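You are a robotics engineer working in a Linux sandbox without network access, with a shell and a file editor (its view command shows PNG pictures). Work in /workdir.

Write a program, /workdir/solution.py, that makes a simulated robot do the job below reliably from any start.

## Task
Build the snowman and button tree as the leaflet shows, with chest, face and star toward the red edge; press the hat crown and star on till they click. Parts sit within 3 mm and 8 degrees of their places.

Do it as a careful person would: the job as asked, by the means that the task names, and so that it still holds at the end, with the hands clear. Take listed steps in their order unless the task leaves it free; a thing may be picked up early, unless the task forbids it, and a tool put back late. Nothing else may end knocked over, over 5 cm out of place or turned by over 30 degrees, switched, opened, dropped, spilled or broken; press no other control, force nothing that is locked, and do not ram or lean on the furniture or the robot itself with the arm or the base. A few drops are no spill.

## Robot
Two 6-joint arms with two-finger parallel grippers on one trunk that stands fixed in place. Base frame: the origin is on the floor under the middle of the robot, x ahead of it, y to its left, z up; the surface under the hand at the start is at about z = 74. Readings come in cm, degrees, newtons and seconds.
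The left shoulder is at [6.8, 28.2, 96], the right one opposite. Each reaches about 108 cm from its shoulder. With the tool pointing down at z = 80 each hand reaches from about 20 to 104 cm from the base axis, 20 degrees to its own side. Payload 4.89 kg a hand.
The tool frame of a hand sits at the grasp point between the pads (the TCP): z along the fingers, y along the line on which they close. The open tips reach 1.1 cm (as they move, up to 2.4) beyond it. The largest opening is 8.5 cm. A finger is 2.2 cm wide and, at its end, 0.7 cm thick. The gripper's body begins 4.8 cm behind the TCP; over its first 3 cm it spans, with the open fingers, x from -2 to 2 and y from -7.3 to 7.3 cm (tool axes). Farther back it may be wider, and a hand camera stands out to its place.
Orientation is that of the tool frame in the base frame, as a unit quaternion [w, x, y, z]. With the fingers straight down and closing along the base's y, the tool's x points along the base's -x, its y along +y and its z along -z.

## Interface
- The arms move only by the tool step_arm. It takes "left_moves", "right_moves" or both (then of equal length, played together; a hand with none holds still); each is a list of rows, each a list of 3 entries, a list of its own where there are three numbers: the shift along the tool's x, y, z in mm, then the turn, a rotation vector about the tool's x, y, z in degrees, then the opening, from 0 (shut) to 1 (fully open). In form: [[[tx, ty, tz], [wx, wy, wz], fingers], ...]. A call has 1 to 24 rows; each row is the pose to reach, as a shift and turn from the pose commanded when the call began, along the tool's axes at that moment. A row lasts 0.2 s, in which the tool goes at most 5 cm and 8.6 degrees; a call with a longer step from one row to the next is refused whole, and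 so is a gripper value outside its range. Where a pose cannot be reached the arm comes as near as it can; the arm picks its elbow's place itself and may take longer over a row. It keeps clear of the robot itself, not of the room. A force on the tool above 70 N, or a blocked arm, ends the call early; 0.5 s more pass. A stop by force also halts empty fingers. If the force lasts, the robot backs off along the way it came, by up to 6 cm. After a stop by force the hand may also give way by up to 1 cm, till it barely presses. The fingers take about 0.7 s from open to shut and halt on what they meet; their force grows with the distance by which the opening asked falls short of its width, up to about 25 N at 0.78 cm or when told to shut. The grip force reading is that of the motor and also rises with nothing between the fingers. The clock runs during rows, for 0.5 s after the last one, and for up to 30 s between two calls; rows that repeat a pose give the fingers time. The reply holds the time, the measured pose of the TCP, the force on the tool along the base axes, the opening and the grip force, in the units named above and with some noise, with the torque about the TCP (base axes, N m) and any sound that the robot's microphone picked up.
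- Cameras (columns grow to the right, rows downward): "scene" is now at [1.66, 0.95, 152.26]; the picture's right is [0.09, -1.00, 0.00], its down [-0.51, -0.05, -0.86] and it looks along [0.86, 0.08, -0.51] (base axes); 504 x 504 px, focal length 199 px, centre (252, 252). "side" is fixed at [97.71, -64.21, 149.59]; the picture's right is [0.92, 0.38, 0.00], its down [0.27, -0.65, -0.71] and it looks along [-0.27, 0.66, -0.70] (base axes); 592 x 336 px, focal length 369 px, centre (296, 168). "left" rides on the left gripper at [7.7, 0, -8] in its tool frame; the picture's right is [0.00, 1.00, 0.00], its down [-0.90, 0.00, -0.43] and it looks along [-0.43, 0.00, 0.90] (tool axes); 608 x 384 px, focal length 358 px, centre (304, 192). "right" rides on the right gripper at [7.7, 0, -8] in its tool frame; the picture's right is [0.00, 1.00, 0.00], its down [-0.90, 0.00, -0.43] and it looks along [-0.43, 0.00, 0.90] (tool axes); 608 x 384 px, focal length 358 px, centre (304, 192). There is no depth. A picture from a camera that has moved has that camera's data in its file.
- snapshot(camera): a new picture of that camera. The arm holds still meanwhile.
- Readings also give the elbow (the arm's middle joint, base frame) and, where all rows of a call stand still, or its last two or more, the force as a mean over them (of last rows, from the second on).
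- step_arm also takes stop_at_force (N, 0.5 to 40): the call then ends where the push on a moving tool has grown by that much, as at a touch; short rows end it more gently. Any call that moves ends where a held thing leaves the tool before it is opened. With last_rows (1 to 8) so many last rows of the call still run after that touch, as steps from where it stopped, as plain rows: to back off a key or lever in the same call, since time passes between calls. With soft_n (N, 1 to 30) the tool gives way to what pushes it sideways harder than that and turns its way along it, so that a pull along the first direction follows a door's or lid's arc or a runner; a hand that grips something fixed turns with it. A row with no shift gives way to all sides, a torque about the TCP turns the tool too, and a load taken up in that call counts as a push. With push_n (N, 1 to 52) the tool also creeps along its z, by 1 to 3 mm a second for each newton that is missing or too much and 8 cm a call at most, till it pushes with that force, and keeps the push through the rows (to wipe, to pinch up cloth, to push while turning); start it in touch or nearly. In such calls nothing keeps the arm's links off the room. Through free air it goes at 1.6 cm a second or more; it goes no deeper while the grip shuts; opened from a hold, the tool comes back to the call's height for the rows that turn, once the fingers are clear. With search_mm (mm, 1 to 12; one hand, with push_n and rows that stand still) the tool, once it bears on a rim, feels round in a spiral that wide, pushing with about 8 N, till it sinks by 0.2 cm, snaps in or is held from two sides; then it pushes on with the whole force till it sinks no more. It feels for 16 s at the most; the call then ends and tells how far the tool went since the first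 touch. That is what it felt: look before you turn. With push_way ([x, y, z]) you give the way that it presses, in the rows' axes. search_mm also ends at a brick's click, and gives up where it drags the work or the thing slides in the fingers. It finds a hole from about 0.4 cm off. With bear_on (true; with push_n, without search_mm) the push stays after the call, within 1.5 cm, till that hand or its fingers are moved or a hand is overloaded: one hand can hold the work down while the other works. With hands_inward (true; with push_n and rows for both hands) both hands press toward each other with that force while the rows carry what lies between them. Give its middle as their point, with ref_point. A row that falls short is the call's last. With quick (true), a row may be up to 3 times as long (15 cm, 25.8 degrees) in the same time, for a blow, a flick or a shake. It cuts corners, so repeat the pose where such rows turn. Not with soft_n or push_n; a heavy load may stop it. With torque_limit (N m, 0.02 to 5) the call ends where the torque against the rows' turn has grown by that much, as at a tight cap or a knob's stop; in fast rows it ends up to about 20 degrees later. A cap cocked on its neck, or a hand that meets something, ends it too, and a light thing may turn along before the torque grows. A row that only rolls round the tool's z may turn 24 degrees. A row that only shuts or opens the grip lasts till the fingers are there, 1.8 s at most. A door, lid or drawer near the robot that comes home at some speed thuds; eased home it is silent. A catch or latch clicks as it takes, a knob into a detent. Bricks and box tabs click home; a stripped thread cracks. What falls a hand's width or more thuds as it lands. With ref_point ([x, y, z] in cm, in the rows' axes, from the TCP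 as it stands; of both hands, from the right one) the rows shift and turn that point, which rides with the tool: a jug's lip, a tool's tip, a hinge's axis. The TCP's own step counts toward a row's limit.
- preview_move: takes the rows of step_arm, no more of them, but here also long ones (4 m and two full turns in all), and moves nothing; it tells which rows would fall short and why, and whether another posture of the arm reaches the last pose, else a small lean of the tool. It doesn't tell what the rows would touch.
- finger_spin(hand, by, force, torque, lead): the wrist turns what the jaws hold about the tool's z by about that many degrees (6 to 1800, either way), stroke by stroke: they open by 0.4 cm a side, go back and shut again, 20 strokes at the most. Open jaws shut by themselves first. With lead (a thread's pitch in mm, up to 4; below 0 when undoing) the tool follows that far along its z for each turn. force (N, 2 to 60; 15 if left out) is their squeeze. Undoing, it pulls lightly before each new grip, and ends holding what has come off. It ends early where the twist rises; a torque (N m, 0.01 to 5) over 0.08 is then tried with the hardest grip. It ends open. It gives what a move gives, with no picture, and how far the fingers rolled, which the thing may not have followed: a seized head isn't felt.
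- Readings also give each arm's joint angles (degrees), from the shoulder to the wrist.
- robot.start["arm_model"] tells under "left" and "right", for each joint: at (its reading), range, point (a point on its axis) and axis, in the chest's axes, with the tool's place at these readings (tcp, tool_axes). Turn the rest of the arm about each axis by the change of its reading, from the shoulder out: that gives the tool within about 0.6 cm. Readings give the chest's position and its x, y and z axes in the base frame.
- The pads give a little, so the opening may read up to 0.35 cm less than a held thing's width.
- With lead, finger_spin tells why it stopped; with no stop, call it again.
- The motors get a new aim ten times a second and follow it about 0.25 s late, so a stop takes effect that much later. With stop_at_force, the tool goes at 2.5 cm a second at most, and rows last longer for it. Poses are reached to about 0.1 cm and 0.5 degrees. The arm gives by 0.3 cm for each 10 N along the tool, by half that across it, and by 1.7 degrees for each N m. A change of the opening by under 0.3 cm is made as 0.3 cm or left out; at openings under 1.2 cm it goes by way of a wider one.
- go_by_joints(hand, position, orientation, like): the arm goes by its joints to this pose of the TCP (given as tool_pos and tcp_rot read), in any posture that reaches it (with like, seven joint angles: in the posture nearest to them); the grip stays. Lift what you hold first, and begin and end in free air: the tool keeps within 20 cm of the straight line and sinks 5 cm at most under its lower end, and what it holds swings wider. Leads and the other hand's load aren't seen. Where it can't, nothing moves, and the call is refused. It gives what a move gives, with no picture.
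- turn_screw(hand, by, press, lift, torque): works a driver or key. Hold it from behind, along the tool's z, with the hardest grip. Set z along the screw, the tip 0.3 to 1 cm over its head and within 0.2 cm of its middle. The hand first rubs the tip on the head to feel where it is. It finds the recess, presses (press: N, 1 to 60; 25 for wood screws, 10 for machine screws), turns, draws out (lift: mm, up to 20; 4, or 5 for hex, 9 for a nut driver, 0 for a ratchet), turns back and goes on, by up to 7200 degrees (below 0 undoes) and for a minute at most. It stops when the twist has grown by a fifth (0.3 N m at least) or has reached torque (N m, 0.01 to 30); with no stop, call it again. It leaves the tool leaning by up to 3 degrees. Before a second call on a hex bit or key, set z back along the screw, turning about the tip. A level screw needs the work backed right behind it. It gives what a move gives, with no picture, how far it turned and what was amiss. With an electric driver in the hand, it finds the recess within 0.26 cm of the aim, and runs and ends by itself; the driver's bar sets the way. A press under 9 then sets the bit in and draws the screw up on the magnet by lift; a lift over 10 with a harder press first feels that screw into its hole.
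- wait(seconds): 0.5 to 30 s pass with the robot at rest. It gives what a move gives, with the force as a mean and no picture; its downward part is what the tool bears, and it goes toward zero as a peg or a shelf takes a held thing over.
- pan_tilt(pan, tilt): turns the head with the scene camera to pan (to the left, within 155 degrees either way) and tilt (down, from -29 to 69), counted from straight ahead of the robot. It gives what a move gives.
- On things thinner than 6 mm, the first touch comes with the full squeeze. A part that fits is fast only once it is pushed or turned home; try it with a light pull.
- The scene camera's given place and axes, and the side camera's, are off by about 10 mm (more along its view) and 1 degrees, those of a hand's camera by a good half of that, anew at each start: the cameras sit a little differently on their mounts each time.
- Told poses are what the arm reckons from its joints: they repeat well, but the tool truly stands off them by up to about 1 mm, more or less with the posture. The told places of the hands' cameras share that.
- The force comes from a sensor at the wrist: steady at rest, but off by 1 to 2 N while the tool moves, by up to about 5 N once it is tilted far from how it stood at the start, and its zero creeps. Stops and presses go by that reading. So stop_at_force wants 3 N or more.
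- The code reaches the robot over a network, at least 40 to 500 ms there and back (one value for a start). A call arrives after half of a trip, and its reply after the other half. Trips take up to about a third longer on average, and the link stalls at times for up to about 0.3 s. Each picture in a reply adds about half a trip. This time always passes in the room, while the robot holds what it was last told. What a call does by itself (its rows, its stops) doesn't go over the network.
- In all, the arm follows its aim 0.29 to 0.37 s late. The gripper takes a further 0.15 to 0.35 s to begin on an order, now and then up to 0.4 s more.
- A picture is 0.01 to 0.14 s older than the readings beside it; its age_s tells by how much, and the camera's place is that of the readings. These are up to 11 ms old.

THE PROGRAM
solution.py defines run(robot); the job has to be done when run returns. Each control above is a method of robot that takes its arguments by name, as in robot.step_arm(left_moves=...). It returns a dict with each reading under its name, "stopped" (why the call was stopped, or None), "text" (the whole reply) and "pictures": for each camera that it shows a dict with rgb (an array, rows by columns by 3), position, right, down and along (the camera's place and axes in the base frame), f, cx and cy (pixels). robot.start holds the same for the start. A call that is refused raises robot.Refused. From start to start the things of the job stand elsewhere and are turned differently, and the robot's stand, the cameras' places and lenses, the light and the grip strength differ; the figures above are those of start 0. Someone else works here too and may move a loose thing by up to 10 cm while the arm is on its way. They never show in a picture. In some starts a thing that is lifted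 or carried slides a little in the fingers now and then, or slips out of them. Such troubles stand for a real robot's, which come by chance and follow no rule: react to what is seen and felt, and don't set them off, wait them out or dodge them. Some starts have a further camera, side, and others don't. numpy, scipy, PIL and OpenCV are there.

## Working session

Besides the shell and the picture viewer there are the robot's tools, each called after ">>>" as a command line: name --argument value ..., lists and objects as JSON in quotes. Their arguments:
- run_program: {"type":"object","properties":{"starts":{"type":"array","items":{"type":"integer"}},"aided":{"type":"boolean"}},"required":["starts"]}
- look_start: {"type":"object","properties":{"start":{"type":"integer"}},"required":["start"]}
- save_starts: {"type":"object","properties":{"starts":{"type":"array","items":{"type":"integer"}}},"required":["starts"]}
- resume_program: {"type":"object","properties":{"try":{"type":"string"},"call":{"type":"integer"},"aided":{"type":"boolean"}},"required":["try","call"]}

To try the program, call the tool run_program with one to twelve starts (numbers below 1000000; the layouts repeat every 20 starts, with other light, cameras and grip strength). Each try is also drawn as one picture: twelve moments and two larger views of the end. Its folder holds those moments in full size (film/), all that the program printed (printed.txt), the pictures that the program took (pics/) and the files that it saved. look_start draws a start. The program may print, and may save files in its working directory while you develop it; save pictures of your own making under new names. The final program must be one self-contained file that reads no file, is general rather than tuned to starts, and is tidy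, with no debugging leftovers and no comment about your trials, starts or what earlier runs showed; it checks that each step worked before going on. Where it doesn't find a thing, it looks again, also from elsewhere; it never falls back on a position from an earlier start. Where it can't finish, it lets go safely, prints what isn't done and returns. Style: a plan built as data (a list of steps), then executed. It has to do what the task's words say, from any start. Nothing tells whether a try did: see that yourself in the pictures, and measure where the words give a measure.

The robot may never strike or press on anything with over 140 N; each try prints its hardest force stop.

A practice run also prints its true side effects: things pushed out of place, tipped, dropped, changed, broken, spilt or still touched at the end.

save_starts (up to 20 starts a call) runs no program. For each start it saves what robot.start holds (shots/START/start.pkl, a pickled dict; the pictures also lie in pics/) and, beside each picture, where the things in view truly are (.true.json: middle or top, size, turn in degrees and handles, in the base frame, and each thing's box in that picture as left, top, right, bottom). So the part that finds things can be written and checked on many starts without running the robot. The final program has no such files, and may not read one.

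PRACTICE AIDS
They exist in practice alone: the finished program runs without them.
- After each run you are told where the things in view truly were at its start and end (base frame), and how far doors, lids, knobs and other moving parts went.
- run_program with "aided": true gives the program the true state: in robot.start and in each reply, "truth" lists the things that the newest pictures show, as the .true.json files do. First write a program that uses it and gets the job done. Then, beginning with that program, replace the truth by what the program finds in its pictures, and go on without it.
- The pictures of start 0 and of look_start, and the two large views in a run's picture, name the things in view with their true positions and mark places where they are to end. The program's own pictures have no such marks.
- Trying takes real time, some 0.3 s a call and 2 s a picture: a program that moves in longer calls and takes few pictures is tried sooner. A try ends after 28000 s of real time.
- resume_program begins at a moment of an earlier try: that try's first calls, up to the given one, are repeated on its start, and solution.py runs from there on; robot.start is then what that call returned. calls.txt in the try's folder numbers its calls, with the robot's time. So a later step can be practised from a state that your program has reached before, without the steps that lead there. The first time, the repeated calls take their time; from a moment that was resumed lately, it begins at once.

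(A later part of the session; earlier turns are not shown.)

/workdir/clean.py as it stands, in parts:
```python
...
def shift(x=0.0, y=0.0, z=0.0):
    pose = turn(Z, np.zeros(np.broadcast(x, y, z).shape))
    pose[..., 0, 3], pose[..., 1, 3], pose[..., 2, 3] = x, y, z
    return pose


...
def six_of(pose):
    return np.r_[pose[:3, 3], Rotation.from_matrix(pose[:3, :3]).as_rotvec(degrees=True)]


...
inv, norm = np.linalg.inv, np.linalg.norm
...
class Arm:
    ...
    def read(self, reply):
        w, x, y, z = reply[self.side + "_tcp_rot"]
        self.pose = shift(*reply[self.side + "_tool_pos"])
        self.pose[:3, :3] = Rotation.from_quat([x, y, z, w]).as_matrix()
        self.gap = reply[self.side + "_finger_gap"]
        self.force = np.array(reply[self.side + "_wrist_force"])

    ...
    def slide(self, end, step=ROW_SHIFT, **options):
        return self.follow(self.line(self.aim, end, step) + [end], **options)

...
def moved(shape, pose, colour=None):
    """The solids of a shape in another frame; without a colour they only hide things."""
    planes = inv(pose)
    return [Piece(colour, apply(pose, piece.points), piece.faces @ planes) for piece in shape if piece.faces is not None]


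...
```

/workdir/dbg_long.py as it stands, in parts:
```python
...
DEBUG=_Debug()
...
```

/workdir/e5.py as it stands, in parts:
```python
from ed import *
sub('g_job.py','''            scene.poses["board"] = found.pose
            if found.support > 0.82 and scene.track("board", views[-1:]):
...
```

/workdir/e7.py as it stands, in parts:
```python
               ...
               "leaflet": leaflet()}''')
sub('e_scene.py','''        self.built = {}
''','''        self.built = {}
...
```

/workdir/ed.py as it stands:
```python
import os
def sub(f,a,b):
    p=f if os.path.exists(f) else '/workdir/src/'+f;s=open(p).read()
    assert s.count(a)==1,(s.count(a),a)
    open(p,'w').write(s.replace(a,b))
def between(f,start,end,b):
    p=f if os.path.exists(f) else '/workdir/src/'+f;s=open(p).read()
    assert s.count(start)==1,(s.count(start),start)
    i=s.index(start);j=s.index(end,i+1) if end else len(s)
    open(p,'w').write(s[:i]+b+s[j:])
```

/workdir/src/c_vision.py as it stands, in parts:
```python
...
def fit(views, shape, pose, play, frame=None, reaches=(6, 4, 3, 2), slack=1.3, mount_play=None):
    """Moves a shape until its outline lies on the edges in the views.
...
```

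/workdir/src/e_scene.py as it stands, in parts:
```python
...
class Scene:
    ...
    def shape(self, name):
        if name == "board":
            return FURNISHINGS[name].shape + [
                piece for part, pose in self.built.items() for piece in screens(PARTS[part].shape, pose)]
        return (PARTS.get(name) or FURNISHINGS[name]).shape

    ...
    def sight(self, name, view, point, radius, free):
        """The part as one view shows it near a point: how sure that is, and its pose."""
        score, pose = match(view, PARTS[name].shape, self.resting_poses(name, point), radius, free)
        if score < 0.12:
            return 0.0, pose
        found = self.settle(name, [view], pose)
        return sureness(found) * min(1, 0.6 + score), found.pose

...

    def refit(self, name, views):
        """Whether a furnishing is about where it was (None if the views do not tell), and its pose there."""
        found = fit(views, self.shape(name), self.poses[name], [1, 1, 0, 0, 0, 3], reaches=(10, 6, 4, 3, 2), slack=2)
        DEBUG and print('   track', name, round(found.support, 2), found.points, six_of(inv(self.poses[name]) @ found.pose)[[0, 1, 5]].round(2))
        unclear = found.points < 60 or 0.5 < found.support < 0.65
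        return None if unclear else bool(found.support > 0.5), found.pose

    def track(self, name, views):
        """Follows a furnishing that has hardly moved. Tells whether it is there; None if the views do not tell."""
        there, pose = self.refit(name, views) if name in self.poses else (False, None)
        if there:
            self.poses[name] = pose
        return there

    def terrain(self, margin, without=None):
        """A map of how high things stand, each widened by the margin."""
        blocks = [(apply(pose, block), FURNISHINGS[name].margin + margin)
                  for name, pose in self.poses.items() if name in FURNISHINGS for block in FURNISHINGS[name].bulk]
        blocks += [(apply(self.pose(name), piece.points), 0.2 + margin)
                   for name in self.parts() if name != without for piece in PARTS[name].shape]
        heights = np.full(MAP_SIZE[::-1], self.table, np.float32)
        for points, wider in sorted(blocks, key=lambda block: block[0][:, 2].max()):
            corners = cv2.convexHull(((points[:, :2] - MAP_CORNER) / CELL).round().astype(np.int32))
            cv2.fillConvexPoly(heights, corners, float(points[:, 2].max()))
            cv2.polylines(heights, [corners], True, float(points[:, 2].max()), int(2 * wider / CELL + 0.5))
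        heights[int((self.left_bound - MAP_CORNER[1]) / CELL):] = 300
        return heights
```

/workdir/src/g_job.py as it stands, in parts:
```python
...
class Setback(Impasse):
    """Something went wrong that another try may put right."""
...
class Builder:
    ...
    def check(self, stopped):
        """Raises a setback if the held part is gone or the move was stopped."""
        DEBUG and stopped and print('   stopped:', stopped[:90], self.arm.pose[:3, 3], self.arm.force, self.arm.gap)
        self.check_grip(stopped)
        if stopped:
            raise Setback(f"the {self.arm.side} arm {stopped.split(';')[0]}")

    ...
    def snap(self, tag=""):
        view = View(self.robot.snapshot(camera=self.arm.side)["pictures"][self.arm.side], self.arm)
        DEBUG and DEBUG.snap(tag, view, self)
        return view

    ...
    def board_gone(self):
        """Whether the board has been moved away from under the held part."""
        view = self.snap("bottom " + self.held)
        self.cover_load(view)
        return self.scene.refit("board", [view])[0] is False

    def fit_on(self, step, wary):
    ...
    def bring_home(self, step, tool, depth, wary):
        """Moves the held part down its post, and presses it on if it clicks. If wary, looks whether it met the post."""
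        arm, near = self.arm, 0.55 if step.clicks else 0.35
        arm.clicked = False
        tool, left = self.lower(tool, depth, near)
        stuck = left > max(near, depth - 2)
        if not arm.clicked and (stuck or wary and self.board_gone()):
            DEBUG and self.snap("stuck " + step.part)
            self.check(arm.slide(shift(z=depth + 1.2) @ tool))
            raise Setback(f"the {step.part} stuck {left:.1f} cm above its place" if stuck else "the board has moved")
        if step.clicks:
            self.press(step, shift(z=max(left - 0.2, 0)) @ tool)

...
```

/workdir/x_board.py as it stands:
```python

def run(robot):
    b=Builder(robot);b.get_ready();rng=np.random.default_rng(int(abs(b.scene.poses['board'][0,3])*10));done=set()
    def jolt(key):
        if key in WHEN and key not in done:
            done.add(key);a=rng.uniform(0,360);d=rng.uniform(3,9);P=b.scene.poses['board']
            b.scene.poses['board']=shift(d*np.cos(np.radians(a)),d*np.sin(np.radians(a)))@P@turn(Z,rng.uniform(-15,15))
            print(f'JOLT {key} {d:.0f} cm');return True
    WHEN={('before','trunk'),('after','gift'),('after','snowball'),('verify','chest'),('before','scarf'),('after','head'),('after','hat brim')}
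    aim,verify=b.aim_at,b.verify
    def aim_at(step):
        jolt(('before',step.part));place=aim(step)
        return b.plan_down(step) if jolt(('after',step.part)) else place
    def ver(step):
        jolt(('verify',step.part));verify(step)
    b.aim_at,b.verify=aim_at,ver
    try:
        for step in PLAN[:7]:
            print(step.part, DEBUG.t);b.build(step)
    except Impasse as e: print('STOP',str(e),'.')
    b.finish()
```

```bash
cd /workdir && for s in 1102 1107 1111; do echo == $s; grep -n -A14 "JOLT ('after'" runs/032_start$s/dbg.txt | cut -c1-170; done; python rv.py 032_start1102
```

```text
== 1102
44:JOLT ('after', 'gift') 4 cm
45-   place gift heading -181.0 lean 33.0 short 0 cost 0.0
46-   down False left 0.02 of 1.3 [0.4  0.31 0.9 ] lag [ 0.01 -0.06]
47-   track board 0.25 223 [-0.08  0.04 -0.58]
48-gift: the board has moved; trying again
49-   in hand gift ((0.81), 143, ([ 0.01,  0.01,  0.  ,  0.  , -0.  ,  0.  ])) ((0.76), 142, ([ 0.01, -0.  ,  0.  ,  0.  , -0.  ,  0.  ]))
50-   track board 0.29 335 [-0.02  0.42 -1.41]
51-   in hand gift ((0.7), 143, ([-0.01, -0.05, -0.  ,  0.  , -0.  ,  0.  ])) ((0.68), 143, ([-0.01, -0.05, -0.  ,  0.  , -0.  ,  0.  ]))
52-   track board 0.33 237 [-0.04 -0.19  2.91]
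53-    board [((0.28), (0.59), 288), ((0.48), (0.99), 290), ((0.1), (0.48), 245)]
54-   track board 0.99 290 [ 0.   -0.02 -0.01]
55-   in hand gift ((0.76), 143, ([-0.01,  0.01, -0.  , -0.  , -0.  , -0.  ])) ((0.77), 143, ([-0.01,  0.01, -0.  , -0.  , -0.  , -0.  ]))
56-   track board 0.99 333 [-0.01  0.02  0.09]
57-   in hand gift ((0.72), 142, ([ 0.01, -0.01,  0.  ,  0.  , -0.  , -0.  ])) ((0.72), 142, ([ 0.01, -0.01,  0.  ,  0.  , -0.  , -0.  ]))
58-   track board 0.98 233 [-0.05  0.03 -0.11]
--
72:JOLT ('after', 'snowball') 5 cm
73-   place snowball heading -131.0 lean 33.0 short 1.04 cost 0.6
74-   down True left 9.69 of 14.16 [0.49 0.96 2.3 ] lag [-0.02  0.02]
75-   feel [-0.29  0.94  4.9 ]
76-   down True left 9.66 of 14.16 [-0.1   0.57  1.5 ] lag [-0.02  0.02]
77-   feel [ 0.4  -1.51  4.7 ]
78-   down True left 9.7 of 14.16 [0.19 0.7  1.  ] lag [-0.02  0.02]
79-   feel [1.31 2.61 4.  ]
80-   down True left 9.7 of 14.16 [-0.48  1.31  0.5 ] lag [-0.02  0.02]
81-   feel [-1.79 -1.3   4.  ]
82-   down True left 9.67 of 14.16 [0.58 0.24 1.2 ] lag [-0.02  0.02]
83-   feel [0.29 1.19 5.5 ]
84-   track board 0.49 34 [-0.28 -0.68 -3.55]
85-    heard: thud t 237.3 call 125
86-   track board 0.33 345 [-0.47 -0.2  -0.49]
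== 1107
53:JOLT ('after', 'gift') 5 cm
54-   place gift heading -187.0 lean 33.0 short 0 cost 0.0
55-   down False left 0.09 of 1.3 [-0.22  0.17  0.1 ] lag [-0.03  0.03]
56-   track board 0.19 204 [-0.1  -0.01 -0.21]
57-gift: the board has moved; trying again
58-   in hand gift ((0.89), 149, ([-0.  ,  0.01,  0.  ,  0.  , -0.  ,  0.  ])) ((0.88), 149, ([-0.  ,  0.01,  0.  ,  0.  , -0.  ,  0.  ]))
59-   track board 0.19 314 [-0.34 -0.18 -1.81]
60-   in hand gift ((0.69), 149, ([-0.02, -0.05,  0.  ,  0.  , -0.  , -0.  ])) ((0.69), 149, ([-0.02, -0.05,  0.  ,  0.  , -0.  , -0.  ]))
61-   track board 0.24 168 [-0.87 -0.34  0.86]
62-    board [((0.24), (0.57), 283), ((0.43), (1.0), 297), ((0.09), (0.46), 175)]
63-   track board 1.0 297 [ 0.   -0.   -0.01]
64-   in hand gift ((0.88), 150, ([-0.  ,  0.04,  0.  ,  0.  , -0.  ,  0.  ])) ((0.89), 150, ([-0.  ,  0.03,  0.  ,  0.  , -0.  ,  0.  ]))
65-   track board 1.0 325 [0.   0.02 0.17]
66-   in hand gift ((0.77), 150, ([ 0.01, -0.01,  0.  , -0.  , -0.  ,  0.  ])) ((0.76), 150, ([ 0.01, -0.01,  0.  , -0.  , -0.  ,  0.  ]))
67-   track board 1.0 218 [-0.07 -0.   -0.18]
--
81:JOLT ('after', 'snowball') 6 cm
82-   place snowball heading -112.0 lean 33.0 short 1.04 cost 0.6
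83-   down True left 4.44 of 14.16 [0.63 1.12 0.  ] lag [-0.04 -0.07]
84-   feel [ 1.1  -0.85  4.6 ]
85-   down True left 4.42 of 14.16 [0.98 1.04 1.8 ] lag [-0.04 -0.07]
86-   feel [1.09 2.38 4.1 ]
87-   down True left 4.15 of 14.16 [-0.04 -0.45 -1.1 ] lag [-0.04 -0.07]
88-   feel [-0.24 -1.28  1.2 ]
89-   down False left 0.16 of 14.16 [ 0.22 -0.02 -0.5 ] lag [-0.04 -0.07]
90-   track board 0.1 38 [0.16 0.22 0.82]
91-   track board 0.24 341 [ 0.73 -0.25 -1.2 ]
92-   track board 0.21 277 [ 0.04 -0.02  0.92]
93-    board [((0.18), (0.57), 285), ((0.31), (0.99), 294), ((0.06), (0.36), 215)]
94-   track board 0.97 294 [ 0.01 -0.01 -0.  ]
95-   verify snowball 0.29 64 [ 0.   -0.01  0.15  0.    0.   -0.  ]
== 1111
53:JOLT ('after', 'gift') 7 cm
54-   place gift heading -245.0 lean 22.0 short 0 cost 0.0
55-   down False left 0.07 of 1.3 [ 0.41 -0.53  0.  ] lag [ 0.   -0.06]
56-   track board 0.19 167 [ 0.07 -0.01  0.27]
57-gift: the board has moved; trying again
58-   in hand gift ((0.87), 156, ([-0.  , -0.02,  0.  ,  0.  ,  0.  , -0.  ])) ((0.87), 156, ([-0.  , -0.02,  0.  ,  0.  ,  0.  , -0.  ]))
59-   track board 0.28 346 [0.04 0.53 0.44]
60-   in hand gift ((0.84), 156, ([ 0.,  0., -0., -0., -0., -0.])) ((0.84), 156, ([ 0.,  0., -0., -0., -0., -0.]))
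61-   track board 0.3 234 [0.15 0.43 0.52]
62-    board [((0.21), (0.49), 313), ((0.42), (0.99), 268), ((0.09), (0.4), 366)]
63-   track board 0.99 268 [-0. -0.  0.]
64-   in hand gift ((0.82), 157, ([-0.  ,  0.03,  0.  ,  0.  , -0.  , -0.  ])) ((0.83), 157, ([ 0.  ,  0.02,  0.  ,  0.  , -0.  , -0.  ]))
65-   track board 1.0 341 [-0. -0.  0.]
66-   in hand gift ((0.83), 157, ([ 0., -0.,  0.,  0.,  0., -0.])) ((0.83), 157, ([ 0., -0.,  0.,  0.,  0., -0.]))
67-   track board 0.99 213 [ 0.   -0.01 -0.01]
--
81:JOLT ('after', 'snowball') 9 cm
82-   place snowball heading -240.0 lean 33.0 short 1.08 cost 0.6
83-   down True left 1.33 of 14.12 [-0.1   0.63  1.8 ] lag [ 0.01 -0.02]
84-   feel [-0.22  0.82  5.1 ]
85-   down True left 1.33 of 14.12 [-0.12  0.19  2.  ] lag [ 0.01 -0.02]
86-   feel [1.17 0.02 5.  ]
87-   down True left 1.32 of 14.12 [0.15 0.26 2.  ] lag [ 0.01 -0.02]
88-   feel [ 1.02 -0.24  5.1 ]
89-   down True left 1.31 of 14.12 [0.34 0.38 2.6 ] lag [ 0.01 -0.02]
90-   feel [-0.77  0.67  5.5 ]
91-   down True left 1.33 of 14.12 [ 0.04 -0.14  2.4 ] lag [ 0.01 -0.02]
92-   feel [0.87 0.31 5.  ]
93-   track board 0.34 41 [ 0.01  0.05 -0.19]
94-   track board 0.22 303 [ 0.02 -0.09  0.48]
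95-   track board 0.23 282 [-0.06  0.09  0.97]
0 survey c5 | 1 survey c7 | 2 survey c9 | 3 survey c11 | 4 survey c13 | 5 survey c15 | 6 survey c18 | 7 survey c20 | 8 survey c22 | 9 survey c24 | 10 survey c26 | 11 survey c28 | 12 board c30 | 13 board c32 | 14 board c34 | 15 board c36 | 16 board c39 | 17 board c41 | 18 board c43 | 19 board c45 | 20 look trunk c47 | 21 pregrip trunk c49 | 22 hover trunk c53 | 23 reboard c55 | 24 hover trunk c57 | 25 bottom trunk c62 | 26 after trunk c66 | 27 look gift c69 | 28 pregrip gift c71 | 29 hover gift c75 | 30 low gift c77 | 31 bottom gift c81 | 32 stuck gift c82 | 33 hover gift c85 | 34 reboard c87 | 35 hover gift c89 | 36 low gift c91 | 37 after gift c98 | 38 look snowball c100 | 39 pregrip snowball c102 | 40 hover snowball c106 | 41 bottom snowball c124 | 42 after snowball c128 | 43 reboard c130 | 44 after snowball c132 | 45 after snowball c135 | 46 look snowball c137 | 47 look snowball c140 | 48 survey c143 | 49 survey c145 | 50 survey c147 | 51 survey c149 | 52 survey c151 | 53 survey c153 | 54 look snowball c155 | 55 look snowball c157 | 56 survey c160 | 57 look snowball c162 | 58 look snowball c164 | 59 survey c166 | 60 look snowball c169 | 61 look snowball c171 | 62 survey c174 | 63 look snowball c176 | 64 look snowball c178 | 65 survey c180 | 66 survey c182 | 67 survey c184 | 68 survey c186 | 69 survey c188 | 70 survey c190 | 71 survey c193 | 72 survey c195 | 73 survey c197 | 74 survey c199 | 75 survey c201 | 76 survey c204 | 77 survey c206 | 78 survey c208 | 79 survey c210 | 80 survey c212 | 81 survey c214 | 82 survey c216 | 83 survey c219 | 84 survey c221 | 85 survey c223 | 86 survey c225 | 87 survey c227 | 88 survey c229 | 89 survey c231
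```

```bash
cd /workdir && python rv.py 032_start1102 "[25,31,41,42]"; for s in 1102 1107 1111; do grep -B1 -A1 "track board" runs/032_start$s/dbg.txt | grep -A1 -E "^   (down|feel)" | grep track; done
```

```text
   track board 0.97 132 [ 0.22 -0.03  0.  ]
   track board 0.25 223 [-0.08  0.04 -0.58]
   track board 0.97 339 [ 0.03 -0.06  0.03]
   track board 0.49 34 [-0.28 -0.68 -3.55]
   track board 0.88 49 [ 0.01 -0.02  0.1 ]
   track board 0.19 204 [-0.1  -0.01 -0.21]
   track board 0.98 360 [ 0.   -0.04 -0.03]
   track board 0.1 38 [0.16 0.22 0.82]
   track board 0.99 144 [-0.03  0.01  0.21]
   track board 0.98 211 [0.02 0.01 0.09]
   track board 1.0 197 [ 0.02 -0.04 -0.02]
   track board 0.19 167 [ 0.07 -0.01  0.27]
   track board 0.97 366 [-0.01  0.03  0.01]
   track board 0.34 41 [ 0.01  0.05 -0.19]
```

View /workdir/v/a.png

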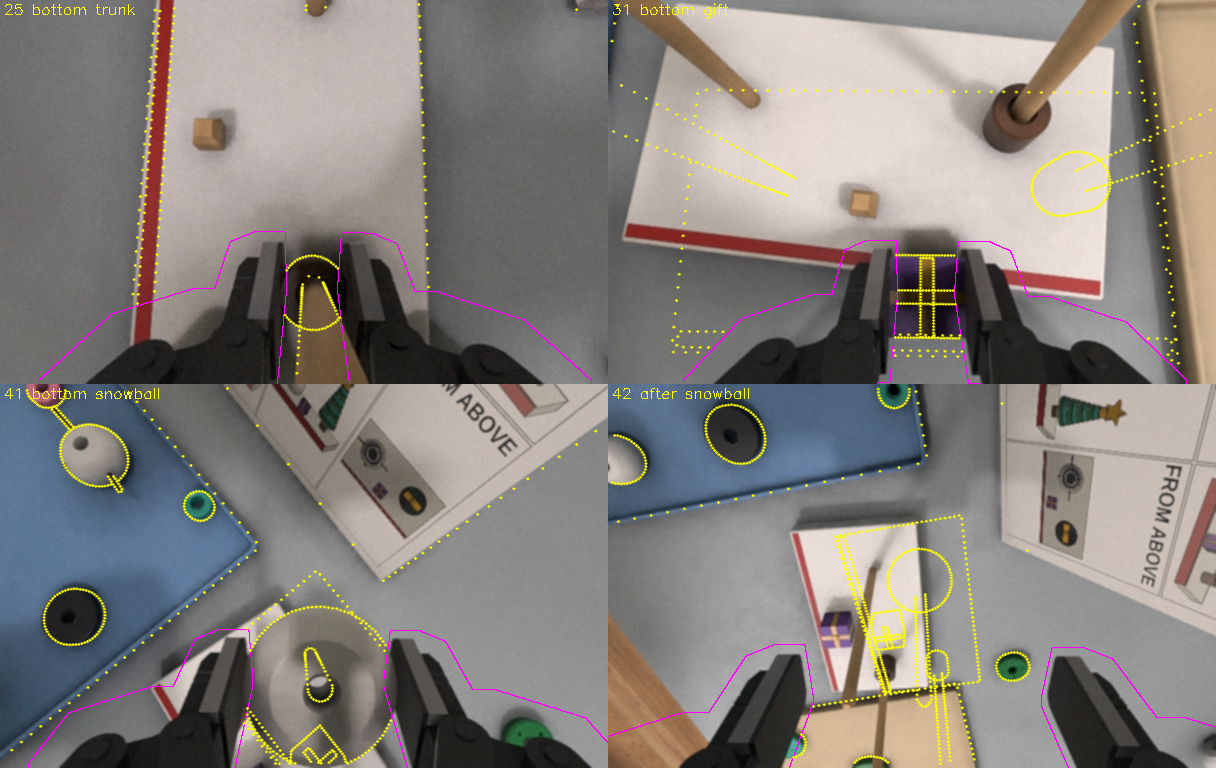

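```bash
cd /workdir && grep -n -A32 "JOLT ('verify'" runs/032_start1107/dbg.txt | cut -c1-190; grep -B6 -A3 "no longer" runs/032_start1107/dbg.txt runs/032_start1111/dbg.txt | cut -c1-190; cat > /tmp/lf.py <<'E'
import glob,re
n=0
for f in sorted(glob.glob('/workdir/runs/02[2-7]_*/dbg.txt')):
    L=open(f).read().splitlines()
    for i,l in enumerate(L):
        if l.startswith('   down') and not L[i+1].startswith(('   feel','   down')):
            n+=1
            if float(l.split()[3])>.3: print(f[14:27],l[:60],'|',L[i+1][:50])
print(n)
E
python /tmp/lf.py
```

```text
187:JOLT ('verify', 'chest') 4 cm
188-   track board 0.67 242 [-0.18  0.97  6.76]
189-   verify chest 0.3 100 [ 0.02 -0.01 -0.56  0.    0.    3.27]
190-   track board 0.6 297 [-0.24 -0.01 -0.06]
191-   verify chest 0.32 108 [ 0.02 -0.03  0.15  0.    0.   -7.79]
192-   track board 0.62 304 [-0.47 -0.04 -0.05]
193-   verify chest 0.21 110 [-0.    0.04  0.18  0.    0.    3.15]
194-chest: the chest does not sit as it should; trying again
195-   sight chest 0.34 [68.39  1.92 75.96] 80.2 0.0 [-0.47 -1.97 -4.4 ]
196-   sight chest 0.25 [67.28  6.38 75.96] 94.9 0.0 [-1.58  2.49 -4.4 ]
197-   track board 0.69 282 [-0.51 -0.   -0.06]
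198-   track blue tray 0.9 30 [ 0.01 -0.17  0.11]
199-   track tan tray 0.81 42 [0.19 0.07 0.92]
200-   track board 0.69 897 [-0.45  0.01  0.08]
201-   track blue tray 0.95 327 [-0.02 -0.18 -0.12]
202-   track tan tray 0.86 99 [0.   0.   0.01]
203-   sight chest 0.27 [71.56 10.33 73.96] 169.5 0.0 [-1.65  1.02 -0.  ]
204-   blocked at [72.31 10.31 87.41] [ 12.  36.  86. 130.  81. 134.]
205-   stopped: stopped in row 18 (left hand): the force on the tool passed its limit at 70 N (the reading [72.55 10.47 96.87] [-0.4  0.1 -0.5] 8.53
206-chest: the left arm stopped in row 18 (left hand): the force on the tool passed its limit at 70 N (the readings are from after the stop); trying again
207-   sight chest 0.29 [71.73 10.45 73.96] 168.2 0.0 [-1.48  1.13 -0.  ]
208-   sight chest 0.24 [71.8  10.94 73.96] 120.8 0.0 [-1.41  1.63  0.  ]
209-   track board 0.67 328 [-0.1  -0.26 -2.31]
210-   track blue tray 1.0 37 [ 0.04 -0.08  0.16]
211-   track tan tray 0.93 33 [ 0.    0.18 -0.03]
212-   track board 0.7 897 [-0.44  0.03  0.27]
213-   track blue tray 0.99 325 [ 0.    0.03 -0.01]
214-   track tan tray 0.85 102 [-0.02  0.03 -0.  ]
215-   track board 0.7 938 [ 0.05 -0.11 -0.12]
216-   track blue tray 0.91 71 [-0.16  0.05  0.25]
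217-   track tan tray 0.91 356 [-0.09  0.09  0.11]
218-   unmoved 0.0
219-   sight chest 0.35 [ 37.35 -35.9   73.96] 91.7 0.0 [ 0.16  0.04 -0.  ]
runs/032_start1107/dbg.txt-   track board 0.98 369 [ 0.05 -0.02  0.11]
runs/032_start1107/dbg.txt-   verify trunk 0.94 32 [ 0.01  0.04 -0.02  0.    0.    0.  ]
runs/032_start1107/dbg.txt-gift 153.6
runs/032_start1107/dbg.txt-   sight gift 0.89 [60.33 38.88 74.47] 83.9 0.0 [-0.14 -0.09  0.01]
runs/032_start1107/dbg.txt-   take gift left cost 0.1 heading -96.0 lean 33.0 2.6 4.2
runs/032_start1107/dbg.txt-   pregrip 0.06 178 [-0.03  0.06 -0.01]
runs/032_start1107/dbg.txt:gift: the gift is no longer under the fingers; trying again
runs/032_start1107/dbg.txt-   sight gift 0.0 [59.58 40.68 74.46] 80.0 0.0 [-0.75  1.8  -0.01]
runs/032_start1107/dbg.txt-   sight gift 0.0 [59.75 42.31 74.46] 80.0 0.0 [-0.58  3.43 -0.01]
runs/032_start1107/dbg.txt-   track board 0.0 0 [-0.  0.  0.]
--
runs/032_start1111/dbg.txt-   track board 1.0 390 [-0.03  0.03 -0.  ]
runs/032_start1111/dbg.txt-   verify trunk 0.97 32 [ 0.02 -0.03 -0.05  0.    0.    0.  ]
runs/032_start1111/dbg.txt-gift 141.6
runs/032_start1111/dbg.txt-   sight gift 0.82 [68.74 38.6  74.44] 3.0 0.0 [-0.1  -0.15  0.  ]
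runs/032_start1111/dbg.txt-   take gift left cost 0.1 heading 3.0 lean 33.0 2.6 4.2
runs/032_start1111/dbg.txt-   pregrip 0.1 185 [-0.01 -0.06 -0.  ]
runs/032_start1111/dbg.txt:gift: the gift is no longer under the fingers; trying again
runs/032_start1111/dbg.txt-   sight gift 0.0 [66.28 36.02 74.43] 15.0 0.0 [-2.46 -2.58 -0.  ]
runs/032_start1111/dbg.txt-   sight gift 0.0 [65.41 37.43 74.43] 70.0 0.0 [-3.33 -1.17 -0.  ]
runs/032_start1111/dbg.txt-   track board 1.0 110 [ 0.1   0.05 -0.07]
023_start513/    down True left 0.5 of 1.4 [-0.44 -0.45  1.9 ] lag [ 0.03  |    press 12 True 0.19 [-0.2  0.   2.9]
024_start606/    down True left 0.35 of 1.4 [ 0.66 -0.88  1.  ] lag [-0.05 |    press 12 True 0.18 [-0.1  0.5  1.7]
024_start608/    down False left 0.37 of 9.1 [-0.85  1.17  9.6 ] lag [0.01 |    track board 0.95 214 [-0.03  0.05  0.08]
024_start616/    down False left 0.36 of 12.4 [0.12 2.59 7.6 ] lag [ 0.02  |    track board 1.0 361 [ 0.01 -0.05  0.17]
026_start803/    down True left 0.55 of 1.3 [ 0.16 -0.38 -4.2 ] lag [-0.07 |    track board 1.0 196 [-0.09 -0.18  0.3 ]
026_start809/    down False left 0.39 of 5.8 [-0.12 -0.99  6.3 ] lag [-0.0 |    track board 0.94 231 [-0.03 -0.05  0.12]
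026_start814/    down False left 0.38 of 8.0 [0.28 0.99 8.2 ] lag [-0.01 - |    track board 0.97 179 [-0.03  0.08  0.4 ]
027_start906/    down True left 0.4 of 1.4 [ 0.4  -0.13  1.4 ] lag [-0.01  |    press 12 True 0.2 [-1.1  0.4  4.2]
027_start917/    down False left 0.51 of 1.4 [-0.48  0.42  9.4 ] lag [-0.0 |    press 12 False 0.18 [-1.1 -0.4 13.3]
804
```

```bash
cd /workdir && cat > /tmp/e2.py <<'E'
import sys;sys.path.insert(0,'/workdir')
from ed import *
between('e_scene.py','    def refit(self, name, views):','    def terrain(','''    def refit(self, name, views):
        """The fit of a furnishing near where it was."""
        found = fit(views, self.shape(name), self.poses[name], [1, 1, 0, 0, 0, 3], reaches=(10, 6, 4, 3, 2), slack=2)
        DEBUG and print('   track', name, round(found.support, 2), found.points, six_of(inv(self.poses[name]) @ found.pose)[[0, 1, 5]].round(2))
        return found

    def track(self, name, views):
        """Follows a furnishing that has hardly moved. Tells whether it is there; None if out of sight."""
        if name not in self.poses:
            return False
        found = self.refit(name, views)
        if found.points < 60:
            return None
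        # The board's long edges still fit when it has been moved along them.
        there = bool(found.support > (0.8 if name == "board" else 0.6))
        if there:
            self.poses[name] = found.pose
        return there

''')
sub('g_job.py','''        return self.scene.refit("board", [view])[0] is False
''','''        found = self.scene.refit("board", [view])
        return found.points > 20 and found.support < 0.7
''')
between('g_job.py','        stuck = left > max(near, depth - 2)','        if step.clicks:\n            self.press','''        caught = left > max(near, depth - 2)
        if not arm.clicked and (caught or wary and (left > 1 or self.board_gone())):
            DEBUG and self.snap("stuck " + step.part)
            self.check(arm.slide(shift(z=depth + 1.2) @ tool))
            raise Setback(f"the {step.part} did not go down its post")
''')
E
python /tmp/e2.py; grep -H -E "slipped|thud" runs/0[12]*/printed.txt runs/0[12]*/dbg.txt | grep -v "^runs/029" | cut -c1-170
```

```text
runs/015_start313/printed.txt:star: the star slipped out of the fingers; trying again (t 746.5 call 389)
runs/021_start418/printed.txt:star: the star slipped out of the fingers; trying again (t 687.4 call 338)
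runs/024_start600/printed.txt:hat band: the hat band slipped out of the fingers; trying again (t 407.6 call 172)
runs/024_start609/printed.txt:snowball: the snowball slipped out of the fingers; trying again (t 209.6 call 94)
runs/015_start313/dbg.txt:star: the star slipped out of the fingers; trying again
runs/021_start418/dbg.txt:    heard: thud t 685.8 call 337
runs/021_start418/dbg.txt:star: the star slipped out of the fingers; trying again
runs/024_start600/dbg.txt:    heard: thud t 405.8 call 171
runs/024_start600/dbg.txt:    heard: thud t 407.6 call 172
runs/024_start600/dbg.txt:hat band: the hat band slipped out of the fingers; trying again
runs/024_start609/dbg.txt:snowball: the snowball slipped out of the fingers; trying again
runs/025_start700/dbg.txt:    heard: thud t 141.7 call 53
runs/025_start700/dbg.txt:    heard: thud t 182.5 call 71
runs/025_start700/dbg.txt:    heard: thud t 217.0 call 87
runs/025_start700/dbg.txt:    heard: thud t 261.9 call 105
runs/025_start700/dbg.txt:    heard: thud t 352.8 call 149
runs/025_start700/dbg.txt:    heard: thud t 385.5 call 163
runs/025_start700/dbg.txt:    heard: thud t 408.2 call 174
runs/025_start700/dbg.txt:    heard: thud t 457.0 call 197
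runs/025_start701/dbg.txt:    heard: thud t 141.1 call 56
runs/025_start701/dbg.txt:    heard: thud t 179.4 call 74
runs/025_start701/dbg.txt:    heard: thud t 214.0 call 90
runs/025_start701/dbg.txt:    heard: thud t 245.8 call 107
runs/025_start701/dbg.txt:    heard: thud t 282.4 call 125
runs/025_start701/dbg.txt:    heard: thud t 326.9 call 151
runs/025_start701/dbg.txt:    heard: thud, thud t 330.6 call 152
runs/025_start701/dbg.txt:    heard: thud t 346.2 call 162
runs/025_start701/dbg.txt:    heard: thud t 379.5 call 178
runs/025_start701/dbg.txt:    heard: thud t 408.4 call 195
runs/025_start705/dbg.txt:    heard: thud t 127.8 call 53
runs/025_start705/dbg.txt:    heard: thud t 196.3 call 86
runs/025_start705/dbg.txt:    heard: thud t 233.6 call 104
runs/025_start705/dbg.txt:    heard: thud t 271.5 call 122
runs/025_start705/dbg.txt:    heard: thud t 319.0 call 145
runs/025_start705/dbg.txt:    heard: thud t 322.7 call 146
runs/025_start705/dbg.txt:    heard: thud t 352.5 call 161
runs/025_start705/dbg.txt:    heard: thud t 397.3 call 181
runs/025_start705/dbg.txt:    heard: thud t 431.5 call 198
runs/025_start705/dbg.txt:    heard: thud t 487.2 call 227
runs/025_start709/dbg.txt:    heard: thud t 161.0 call 62
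runs/025_start709/dbg.txt:    heard: thud t 188.7 call 77
runs/025_start709/dbg.txt:    heard: thud t 225.8 call 95
runs/025_start709/dbg.txt:    heard: thud, thud t 229.4 call 96
runs/025_start709/dbg.txt:    heard: thud t 246.9 call 106
runs/025_start709/dbg.txt:    heard: thud t 313.9 call 138
runs/025_start709/dbg.txt:    heard: thud t 351.6 call 156
runs/025_start709/dbg.txt:    heard: thud, thud, thud t 374.7 call 167
runs/025_start709/dbg.txt:    heard: thud t 400.1 call 179
runs/025_start709/dbg.txt:    heard: thud t 421.0 call 190
runs/025_start713/dbg.txt:    heard: thud t 136.5 call 54
runs/025_start713/dbg.txt:    heard: thud t 176.8 call 73
runs/025_start713/dbg.txt:    heard: thud t 209.6 call 89
runs/025_start713/dbg.txt:    heard: thud t 243.4 call 107
runs/025_start713/dbg.txt:    heard: thud t 296.1 call 136
runs/025_start713/dbg.txt:    heard: thud t 323.4 call 151
runs/025_start713/dbg.txt:    heard: thud t 327.1 call 152
runs/025_start713/dbg.txt:    heard: thud t 361.8 call 173
runs/025_start713/dbg.txt:    heard: thud t 397.0 call 190
runs/025_start713/dbg.txt:    heard: thud t 423.9 call 202
runs/025_start717/dbg.txt:    heard: thud t 132.5 call 53
runs/025_start717/dbg.txt:    heard: thud t 255.1 call 101
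runs/025_start717/dbg.txt:    heard: thud t 289.5 call 119
runs/025_start717/dbg.txt:    heard: thud t 322.8 call 136
runs/025_start717/dbg.txt:    heard: thud t 393.8 call 171
runs/025_start717/dbg.txt:    heard: thud t 433.2 call 189
runs/025_start717/dbg.txt:    heard: thud t 471.8 call 207
runs/025_start717/dbg.txt:    heard: thud t 497.5 call 219
runs/025_start717/dbg.txt:    heard: thud t 517.9 call 230
```

```bash
cd /workdir && cat src/*.py x_board.py dbg.py > solution.py && python -c "import ast;ast.parse(open('solution.py').read())"
```

```text
(no output)
```

>>> run_program --starts '[1102,1107,1111]'

```text
start 1102: the program ran to its end; ended at 440 s after 251 calls; force stops 0; side effects: none; picture: runs/033_start1102/film.png
truly, at the start (base frame, cm): snow board middle [75.8, -3.5, 82.6], turned -97.0 degrees; large snowball middle [69.9, 23.7, 76.7], turned -91.0 degrees; snowman chest middle [79.1, 23.6, 76.3], turned -91.0 degrees; scarf ring middle [60.8, 32.3, 75.0], turned -91.0 degrees; snowman head middle [60.0, 15.3, 76.0], turned -91.0 degrees; hat brim middle [69.8, 15.2, 74.9], turned -91.0 degrees; hat band middle [79.2, 32.1, 74.9], turned -91.0 degrees; tree trunk middle [68.8, -21.6, 75.6], turned -88.0 degrees; widest green tree button middle [69.1, -30.1, 75.0], turned -88.0 degrees; widest teal tree button middle [59.6, -21.9, 75.0], turned -88.0 degrees; large green tree button middle [86.6, -39.5, 74.5], turned -97.0 degrees; large teal tree button middle [60.1, -38.9, 75.0], turned -88.0 degrees; medium green tree button middle [89.7, -14.3, 74.5], turned -40.0 degrees; medium teal tree button middle [69.3, -38.6, 75.0], turned -88.0 degrees; small green tree button middle [59.9, -30.4, 75.0], turned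 -88.0 degrees; small teal tree button middle [82.7, 15.8, 75.0], turned 121.0 degrees
truly, at the end (base frame, cm): snow board middle [75.8, -3.4, 82.6], turned -96.0 degrees; large snowball middle [77.6, 2.1, 78.2], turned -104.0 degrees; snowman chest middle [77.5, 2.0, 82.2], turned -95.0 degrees; scarf ring middle [77.6, 2.1, 84.6], turned -158.0 degrees; snowman head middle [76.9, 2.1, 86.6], turned -96.0 degrees; hat brim middle [77.5, 2.0, 88.5], turned -98.0 degrees; hat band middle [79.2, 32.1, 74.9], turned -91.0 degrees; tree trunk middle [76.4, -9.1, 77.1], turned -64.0 degrees; widest green tree button middle [69.1, -30.1, 75.0], turned -88.0 degrees; widest teal tree button middle [59.6, -21.9, 75.0], turned -88.0 degrees; large green tree button middle [86.6, -39.5, 74.5], turned -97.0 degrees; large teal tree button middle [60.1, -38.9, 75.0], turned -88.0 degrees; medium green tree button middle [89.7, -14.3, 74.5], turned -40.0 degrees; medium teal tree button middle [69.3, -38.6, 75.0], turned -88.0 degrees; small green tree button middle [59.9, -30.4, 75.0], turned -88.0 degrees; small teal tree button middle [82.7, 15.8, 75.0], turned 121.0 degrees
JOLT ('before', 'trunk') 5 cm (t 112.2 call 51)
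JOLT ('after', 'gift') 4 cm (t 161.0 call 77)
gift: the gift did not go down its post; trying again (t 168.1 call 83)
JOLT ('after', 'snowball') 5 cm (t 204.6 call 106)
snowball: the snowball did not go down its post; trying again (t 233.4 call 125)
JOLT ('verify', 'chest') 4 cm (t 284.7 call 154)
JOLT ('before', 'scarf') 4 cm (t 302.8 call 164)
JOLT ('after', 'head') 5 cm (t 339.9 call 186)
head: the head cannot be placed in this grip; trying again (t 339.9 call 186)
head: the head cannot be placed in this grip; trying again (t 339.9 call 186)
JOLT ('after', 'hat brim') 3 cm (t 392.0 call 218)
hat brim: the hat brim did not go down its post; trying again (t 418.2 call 237)

start 1107: the program ran to its end; ended at 446 s after 234 calls; force stops 0; side effects: none; picture: runs/033_start1107/film.png
truly, at the start (base frame, cm): snow board middle [66.6, 2.1, 82.6], turned -91.0 degrees; large snowball middle [59.4, 30.3, 76.7], turned -96.0 degrees; snowman chest middle [68.5, 29.3, 76.3], turned -96.0 degrees; scarf ring middle [51.1, 39.8, 75.0], turned -96.0 degrees; snowman head middle [48.7, 22.9, 76.0], turned -96.0 degrees; hat brim middle [58.5, 21.9, 74.9], turned -96.0 degrees; hat band middle [71.2, 37.0, 74.9], turned 172.0 degrees; tree trunk middle [59.5, -15.7, 75.6], turned -90.0 degrees; widest green tree button middle [59.5, -24.2, 75.0], turned -90.0 degrees; widest teal tree button middle [50.3, -15.7, 75.0], turned -90.0 degrees; large green tree button middle [84.8, -13.7, 74.5], turned -34.0 degrees; large teal tree button middle [50.3, -32.7, 75.0], turned -90.0 degrees; medium green tree button middle [68.1, -26.7, 75.0], turned 92.0 degrees; medium teal tree button middle [59.5, -32.7, 75.0], turned -90.0 degrees; small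 green tree button middle [50.3, -24.2, 75.0], turned -90.0 degrees; small teal tree button middle [68.3, 19.1, 75.0], turned 25.0 degrees
truly, at the end (base frame, cm): snow board middle [66.7, 2.9, 82.6], turned -93.0 degrees; large snowball middle [68.1, 8.5, 78.2], turned -109.0 degrees; snowman chest middle [68.2, 8.5, 82.2], turned -93.0 degrees; scarf ring middle [68.2, 8.5, 84.6], turned -140.0 degrees; snowman head middle [67.5, 8.5, 86.6], turned -94.0 degrees; hat brim middle [68.1, 8.5, 88.5], turned -100.0 degrees; hat band middle [71.2, 37.0, 74.9], turned 172.0 degrees; tree trunk middle [67.5, -2.7, 77.1], turned -114.0 degrees; widest green tree button middle [59.5, -24.2, 75.0], turned -90.0 degrees; widest teal tree button middle [50.3, -15.7, 75.0], turned -90.0 degrees; large green tree button middle [84.8, -13.7, 74.5], turned -34.0 degrees; large teal tree button middle [50.3, -32.7, 75.0], turned -90.0 degrees; medium green tree button middle [68.1, -26.7, 75.0], turned 92.0 degrees; medium teal tree button middle [59.5, -32.7, 75.0], turned -90.0 degrees; small green tree button middle [50.3, -24.2, 75.0], turned -90.0 degrees; small teal tree button middle [68.3, 19.1, 75.0], turned 25.0 degrees
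JOLT ('before', 'trunk') 6 cm (t 124.6 call 52)
JOLT ('after', 'gift') 5 cm (t 174.9 call 78)
gift: the gift did not go down its post; trying again (t 184.7 call 84)
JOLT ('after', 'snowball') 6 cm (t 224.5 call 107)
snowball: the snowball did not go down its post; trying again (t 257.1 call 126)
JOLT ('verify', 'chest') 4 cm (t 311.6 call 155)
JOLT ('before', 'scarf') 8 cm (t 330.0 call 165)
JOLT ('after', 'head') 4 cm (t 369.9 call 187)
head: the head did not go down its post; trying again (t 380.1 call 193)
JOLT ('after', 'hat brim') 6 cm (t 415.4 call 214)
hat brim: the hat brim did not go down its post; trying again (t 424.1 call 220)

start 1111: the program ran to its end; ended at 1012 s after 492 calls; force stops 0; side effects: none; picture: runs/033_start1111/film.png
truly, at the start (base frame, cm): snow board middle [72.9, 3.9, 82.6], turned -161.0 degrees; large snowball middle [69.2, 30.1, 76.7], turned -87.0 degrees; snowman chest middle [79.8, 30.5, 76.3], turned -87.0 degrees; scarf ring middle [59.6, 38.1, 75.0], turned -87.0 degrees; snowman head middle [59.9, 21.1, 76.0], turned -87.0 degrees; hat brim middle [69.7, 21.6, 74.9], turned -87.0 degrees; hat band middle [78.0, 39.1, 74.9], turned -87.0 degrees; tree trunk middle [69.5, -15.7, 75.6], turned -90.0 degrees; widest green tree button middle [69.5, -24.2, 75.0], turned -90.0 degrees; widest teal tree button middle [60.3, -15.7, 75.0], turned -90.0 degrees; large green tree button middle [92.5, -15.0, 74.5], turned 82.0 degrees; large teal tree button middle [60.3, -32.7, 75.0], turned -90.0 degrees; medium green tree button middle [81.0, -14.0, 75.0], turned 126.0 degrees; medium teal tree button middle [69.5, -32.7, 75.0], turned -90.0 degrees; small green tree button middle [60.3, -24.2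, 75.0], turned -90.0 degrees; small teal tree button middle [80.1, 20.1, 75.0], turned 147.0 degrees
truly, at the end (base frame, cm): snow board middle [73.1, 3.8, 82.6], turned -160.0 degrees; large snowball middle [78.8, 4.6, 78.2], turned -115.0 degrees; snowman chest middle [78.7, 4.7, 82.2], turned -160.0 degrees; scarf ring middle [78.7, 4.7, 84.6], turned -117.0 degrees; snowman head middle [78.5, 5.3, 86.6], turned -160.0 degrees; hat brim middle [60.2, 37.4, 74.9], turned -41.0 degrees; hat band middle [78.0, 39.1, 74.9], turned -87.0 degrees; tree trunk middle [68.3, 0.8, 77.1], turned -30.0 degrees; widest green tree button middle [69.5, -24.2, 75.0], turned -90.0 degrees; widest teal tree button middle [60.3, -15.7, 75.0], turned -90.0 degrees; large green tree button middle [92.5, -15.0, 74.5], turned 82.0 degrees; large teal tree button middle [60.3, -32.7, 75.0], turned -90.0 degrees; medium green tree button middle [81.0, -14.0, 75.0], turned 126.0 degrees; medium teal tree button middle [69.5, -32.7, 75.0], turned -90.0 degrees; small green tree button middle [60.3, -24.2, 75.0], turned -90.0 degrees; small teal tree button middle [80.1, 20.0, 75.0], turned 147.0 degrees
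trunk: the trunk is no longer under the fingers; trying again (t 110.7 call 50)
JOLT ('before', 'trunk') 8 cm (t 133.1 call 62)
JOLT ('after', 'gift') 7 cm (t 181.6 call 88)
gift: the gift did not go down its post; trying again (t 189.1 call 94)
JOLT ('after', 'snowball') 9 cm (t 225.6 call 117)
snowball: the snowball did not go down its post; trying again (t 258.8 call 137)
JOLT ('verify', 'chest') 5 cm (t 314.9 call 167)
JOLT ('before', 'scarf') 4 cm (t 332.2 call 177)
JOLT ('after', 'head') 7 cm (t 371.5 call 199)
head: the head did not go down its post; trying again (t 381.4 call 205)
JOLT ('after', 'hat brim') 7 cm (t 415.0 call 226)
hat brim: the hat brim did not go down its post; trying again (t 423.5 call 232)
hat brim: the board is not where it was; trying again (t 439.2 call 242)
hat brim: the board is not where it was; trying again (t 486.4 call 263)
hat brim: the hat brim cannot be placed in this grip; trying again (t 486.4 call 263)
STOP the hat brim could not be taken . (t 1007.9 call 491)
```

```bash
cd /workdir && grep -A75 "JOLT ('after', 'hat brim')" runs/033_start1111/dbg.txt | cut -c1-150; python rv.py 033_start1111 | tr '|' '\n' | grep -A22 "hover hat brim" | head -40 | tr '\n' '|'
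```

```text
JOLT ('after', 'hat brim') 7 cm
   place hat brim heading -135.0 lean 33.0 short 0 cost 0.1
   down False left 0.01 of 3.1 [-0.07 -0.07  0.1 ] lag [-0.06  0.05]
   track board 0.22 59 [ 0.11 -0.38  0.23]
hat brim: the hat brim did not go down its post; trying again
   in hand hat brim ((1.0), 90, ([ 0.  ,  0.01, -0.  ,  0.  , -0.  ,  0.  ])) ((1.0), 90, ([ 0.,  0., -0.,  0., -0.,  0.]))
   track board 0.2 144 [-0.13 -0.2  -1.  ]
   in hand hat brim ((0.99), 89, ([-0.01, -0.  ,  0.  ,  0.  , -0.  ,  0.  ])) ((0.99), 89, ([-0.01, -0.  ,  0.  ,  0.  , -0.  ,  0.  ]))
   track board 0.23 191 [-0.37 -0.02  2.54]
    board [((0.15), (0.81), 60), ((0.1), (0.54), 150), ((0.11), (0.56), 132)]
   track board 0.75 58 [ 0.13  0.01 -0.02]
   in hand hat brim ((1.0), 90, ([ 0.01,  0.  ,  0.  ,  0.  , -0.  , -0.  ])) ((1.0), 90, ([ 0.01,  0.  ,  0.  ,  0.  , -0.  , -0.  ]))
   track board 0.68 214 [ 0.13  0.73 -3.45]
    board [((0.08), (0.44), 253), ((0.07), (0.38), 277), ((0.1), (0.53), 255)]
   track board 0.43 262 [-0.01  0.01  0.51]
   in hand hat brim ((1.0), 87, ([ 0.17,  0.02, -0.  , -0.  ,  0.  ,  0.  ])) ((1.0), 87, ([ 0.17,  0.02, -0.  , -0.  ,  0.  ,  0.  ]))
   track board 0.31 202 [ 0.43  0.19 -1.52]
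    board [((0.08), (0.62), 99), ((0.06), (0.43), 212), ((0.07), (0.45), 256)]
   track board 0.31 202 [ 0.43  0.19 -1.52]
   in hand hat brim ((0.98), 87, ([-0., -0.,  0.,  0.,  0.,  0.])) ((0.98), 87, ([-0., -0.,  0.,  0.,  0.,  0.]))
   track board 0.34 244 [ 0.15 -0.07 -4.87]
    board [((0.1), (0.52), 217), ((0.09), (0.46), 289), ((0.14), (0.51), 251)]
   track board 0.42 250 [0.   0.24 0.26]
hat brim: the board is not where it was; trying again
   put down [69.2 24.  74.4] 120.0 0.0 0
   sight hat brim 0.96 [69.19 24.07 74.43] 0.0 0.0 [-0.01  0.09  0.  ]
   take hat brim left cost 0.1 heading -260.0 lean 33.0 4.24 5.84
   pregrip 1.0 112 [-0.02  0.06 -0.01]
   at False [ 0.02  0.01 -0.01]
   gap 4.16 [-0.5 -1.1  0.5]
   in hand hat brim ((1.0), 87, ([-0.  , -0.02,  0.  , -0.  ,  0.  , -0.  ])) ((1.0), 87, ([-0.  , -0.02,  0.  , -0.  ,  0.  , -0.  ]))
   track board 0.33 281 [ 0.73 -0.18 -0.67]
   in hand hat brim ((1.0), 87, ([-0.,  0.,  0.,  0., -0.,  0.])) ((1.0), 87, ([-0.,  0.,  0.,  0., -0.,  0.]))
   track board 0.26 228 [-0.43 -0.13 -1.56]
    board [((0.05), (0.31), 241), ((0.06), (0.41), 173), ((0.06), (0.42), 249)]
   track board 0.26 228 [-0.43 -0.13 -1.56]
   in hand hat brim ((1.0), 87, ([ 0., -0.,  0.,  0., -0.,  0.])) ((1.0), 87, ([ 0., -0.,  0.,  0., -0.,  0.]))
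   track board 0.32 192 [-0.35 -0.02  5.23]
    board [((0.09), (0.48), 221), ((0.07), (0.36), 266), ((0.08), (0.46), 264)]
   track board 0.32 192 [-0.35 -0.02  5.23]
   in hand hat brim ((1.0), 87, ([ 0.,  0.,  0., -0., -0.,  0.])) ((1.0), 87, ([ 0.,  0.,  0., -0., -0.,  0.]))
   track board 0.37 175 [-0.32  0.3  -2.22]
    board [((0.07), (0.45), 213), ((0.07), (0.46), 205), ((0.07), (0.48), 207)]
   track board 0.54 250 [0.   0.   0.09]
   in hand hat brim ((0.97), 87, ([-0.  ,  0.01, -0.  ,  0.  , -0.  ,  0.  ])) ((0.97), 87, ([-0.  ,  0.01, -0.  ,  0.  , -0.  ,  0.  ]))
   track board 0.27 199 [-0.3   0.89 -1.67]
    board [((0.08), (0.46), 228), ((0.07), (0.4), 288), ((0.08), (0.44), 246)]
   track board 0.27 199 [-0.3   0.89 -1.67]
hat brim: the board is not where it was; trying again
hat brim: the hat brim cannot be placed in this grip; trying again
   put down [67.7 37.5 74.4] -120.0 0.0 0
   sight hat brim 0.96 [67.69 37.56 74.43] 0.0 0.0 [-0.01  0.07  0.  ]
   take hat brim left cost 0.1 heading -10.0 lean 33.0 4.24 5.84
   pregrip 1.0 113 [ 0.04 -0.02 -0.01]
   at False [0.08 0.04 0.08]
   gap 4.19 [-1.6 -2.9  1.6]
   put down [67.7 37.5 74.4] 0.0 0.0 0
   sight hat brim 0.96 [67.66 37.5  74.42] 0.0 0.0 [-0.04  0.01 -0.01]
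   take hat brim left cost 0.1 heading -40.0 lean 33.0 4.24 5.84
   pregrip 1.0 112 [ 0.02 -0.02  0.  ]
   at False [-0.03  0.03 -0.04]
   gap 4.16 [-1.5 -2.2  0.4]
   put down [67.7 37.5 74.4] 0.0 0.0 0
   sight hat brim 0.96 [67.79 37.45 74.41] 0.0 0.0 [ 0.08 -0.04 -0.02]
   take hat brim left cost 0.0 heading -120.0 lean 33.0 4.24 5.84
   pregrip 1.0 113 [-0.04 -0.04  0.02]
   at False [-0.1  -0.06  0.05]
   gap 4.16 [ 0.5  1.2 -0.2]
   put down [67.7 37.5 74.4] 0.0 0.0 0
   sight hat brim 0.96 [67.64 37.49 74.42] 0.0 0.0 [-0.07  0.01 -0.01]
   take hat brim left cost 0.1 heading -150.0 lean 33.0 4.24 5.84
   pregrip 1.0 112 [-0.04 -0.02  0.01]
   at False [0.05 0.02 0.  ]
   gap 4.19 [ 0.8  1.9 -0.5]
   put down [67.7 37.5 74.4] 0.0 0.0 0
   sight hat brim 0.96 [67.69 37.58 74.42] 0.0 0.0 [-0.01  0.09 -0.01]
 75 hover hat brim c226 | 76 bottom hat brim c230 | 77 stuck hat brim c231 | 78 hover hat brim c234 | 79 reboard c236 | 80 reboard c238 | 81 reboard c240 | 82 reboard c242 | 83 look hat brim c248 | 84 pregrip hat brim c250 | 85 hover hat brim c254 | 86 reboard c256 | 87 reboard c259 | 88 reboard c261 | 89 reboard c263 | 90 look hat brim c269 | 91 pregrip hat brim c271 | 92 look hat brim c279 | 93 pregrip hat brim c281 | 94 look hat brim c289 | 95 pregrip hat brim c291 | 96 look hat brim c299 | 97 pregrip hat brim c301 | 98 look hat brim c311 | 99 pregrip hat brim c313 | 100 look hat brim c322 | 101 pregrip hat brim c324 | 102 look hat brim c332 | 103 pregrip hat brim c334 | 104 look hat brim c342 | 105 look hat brim c349 | 106 pregrip hat brim c351 | 107 look hat brim c359 |
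```

```bash
cd /workdir && python rv.py 033_start1111 "[78,79,80,81,82,85]"
```

```text
(no output)
```

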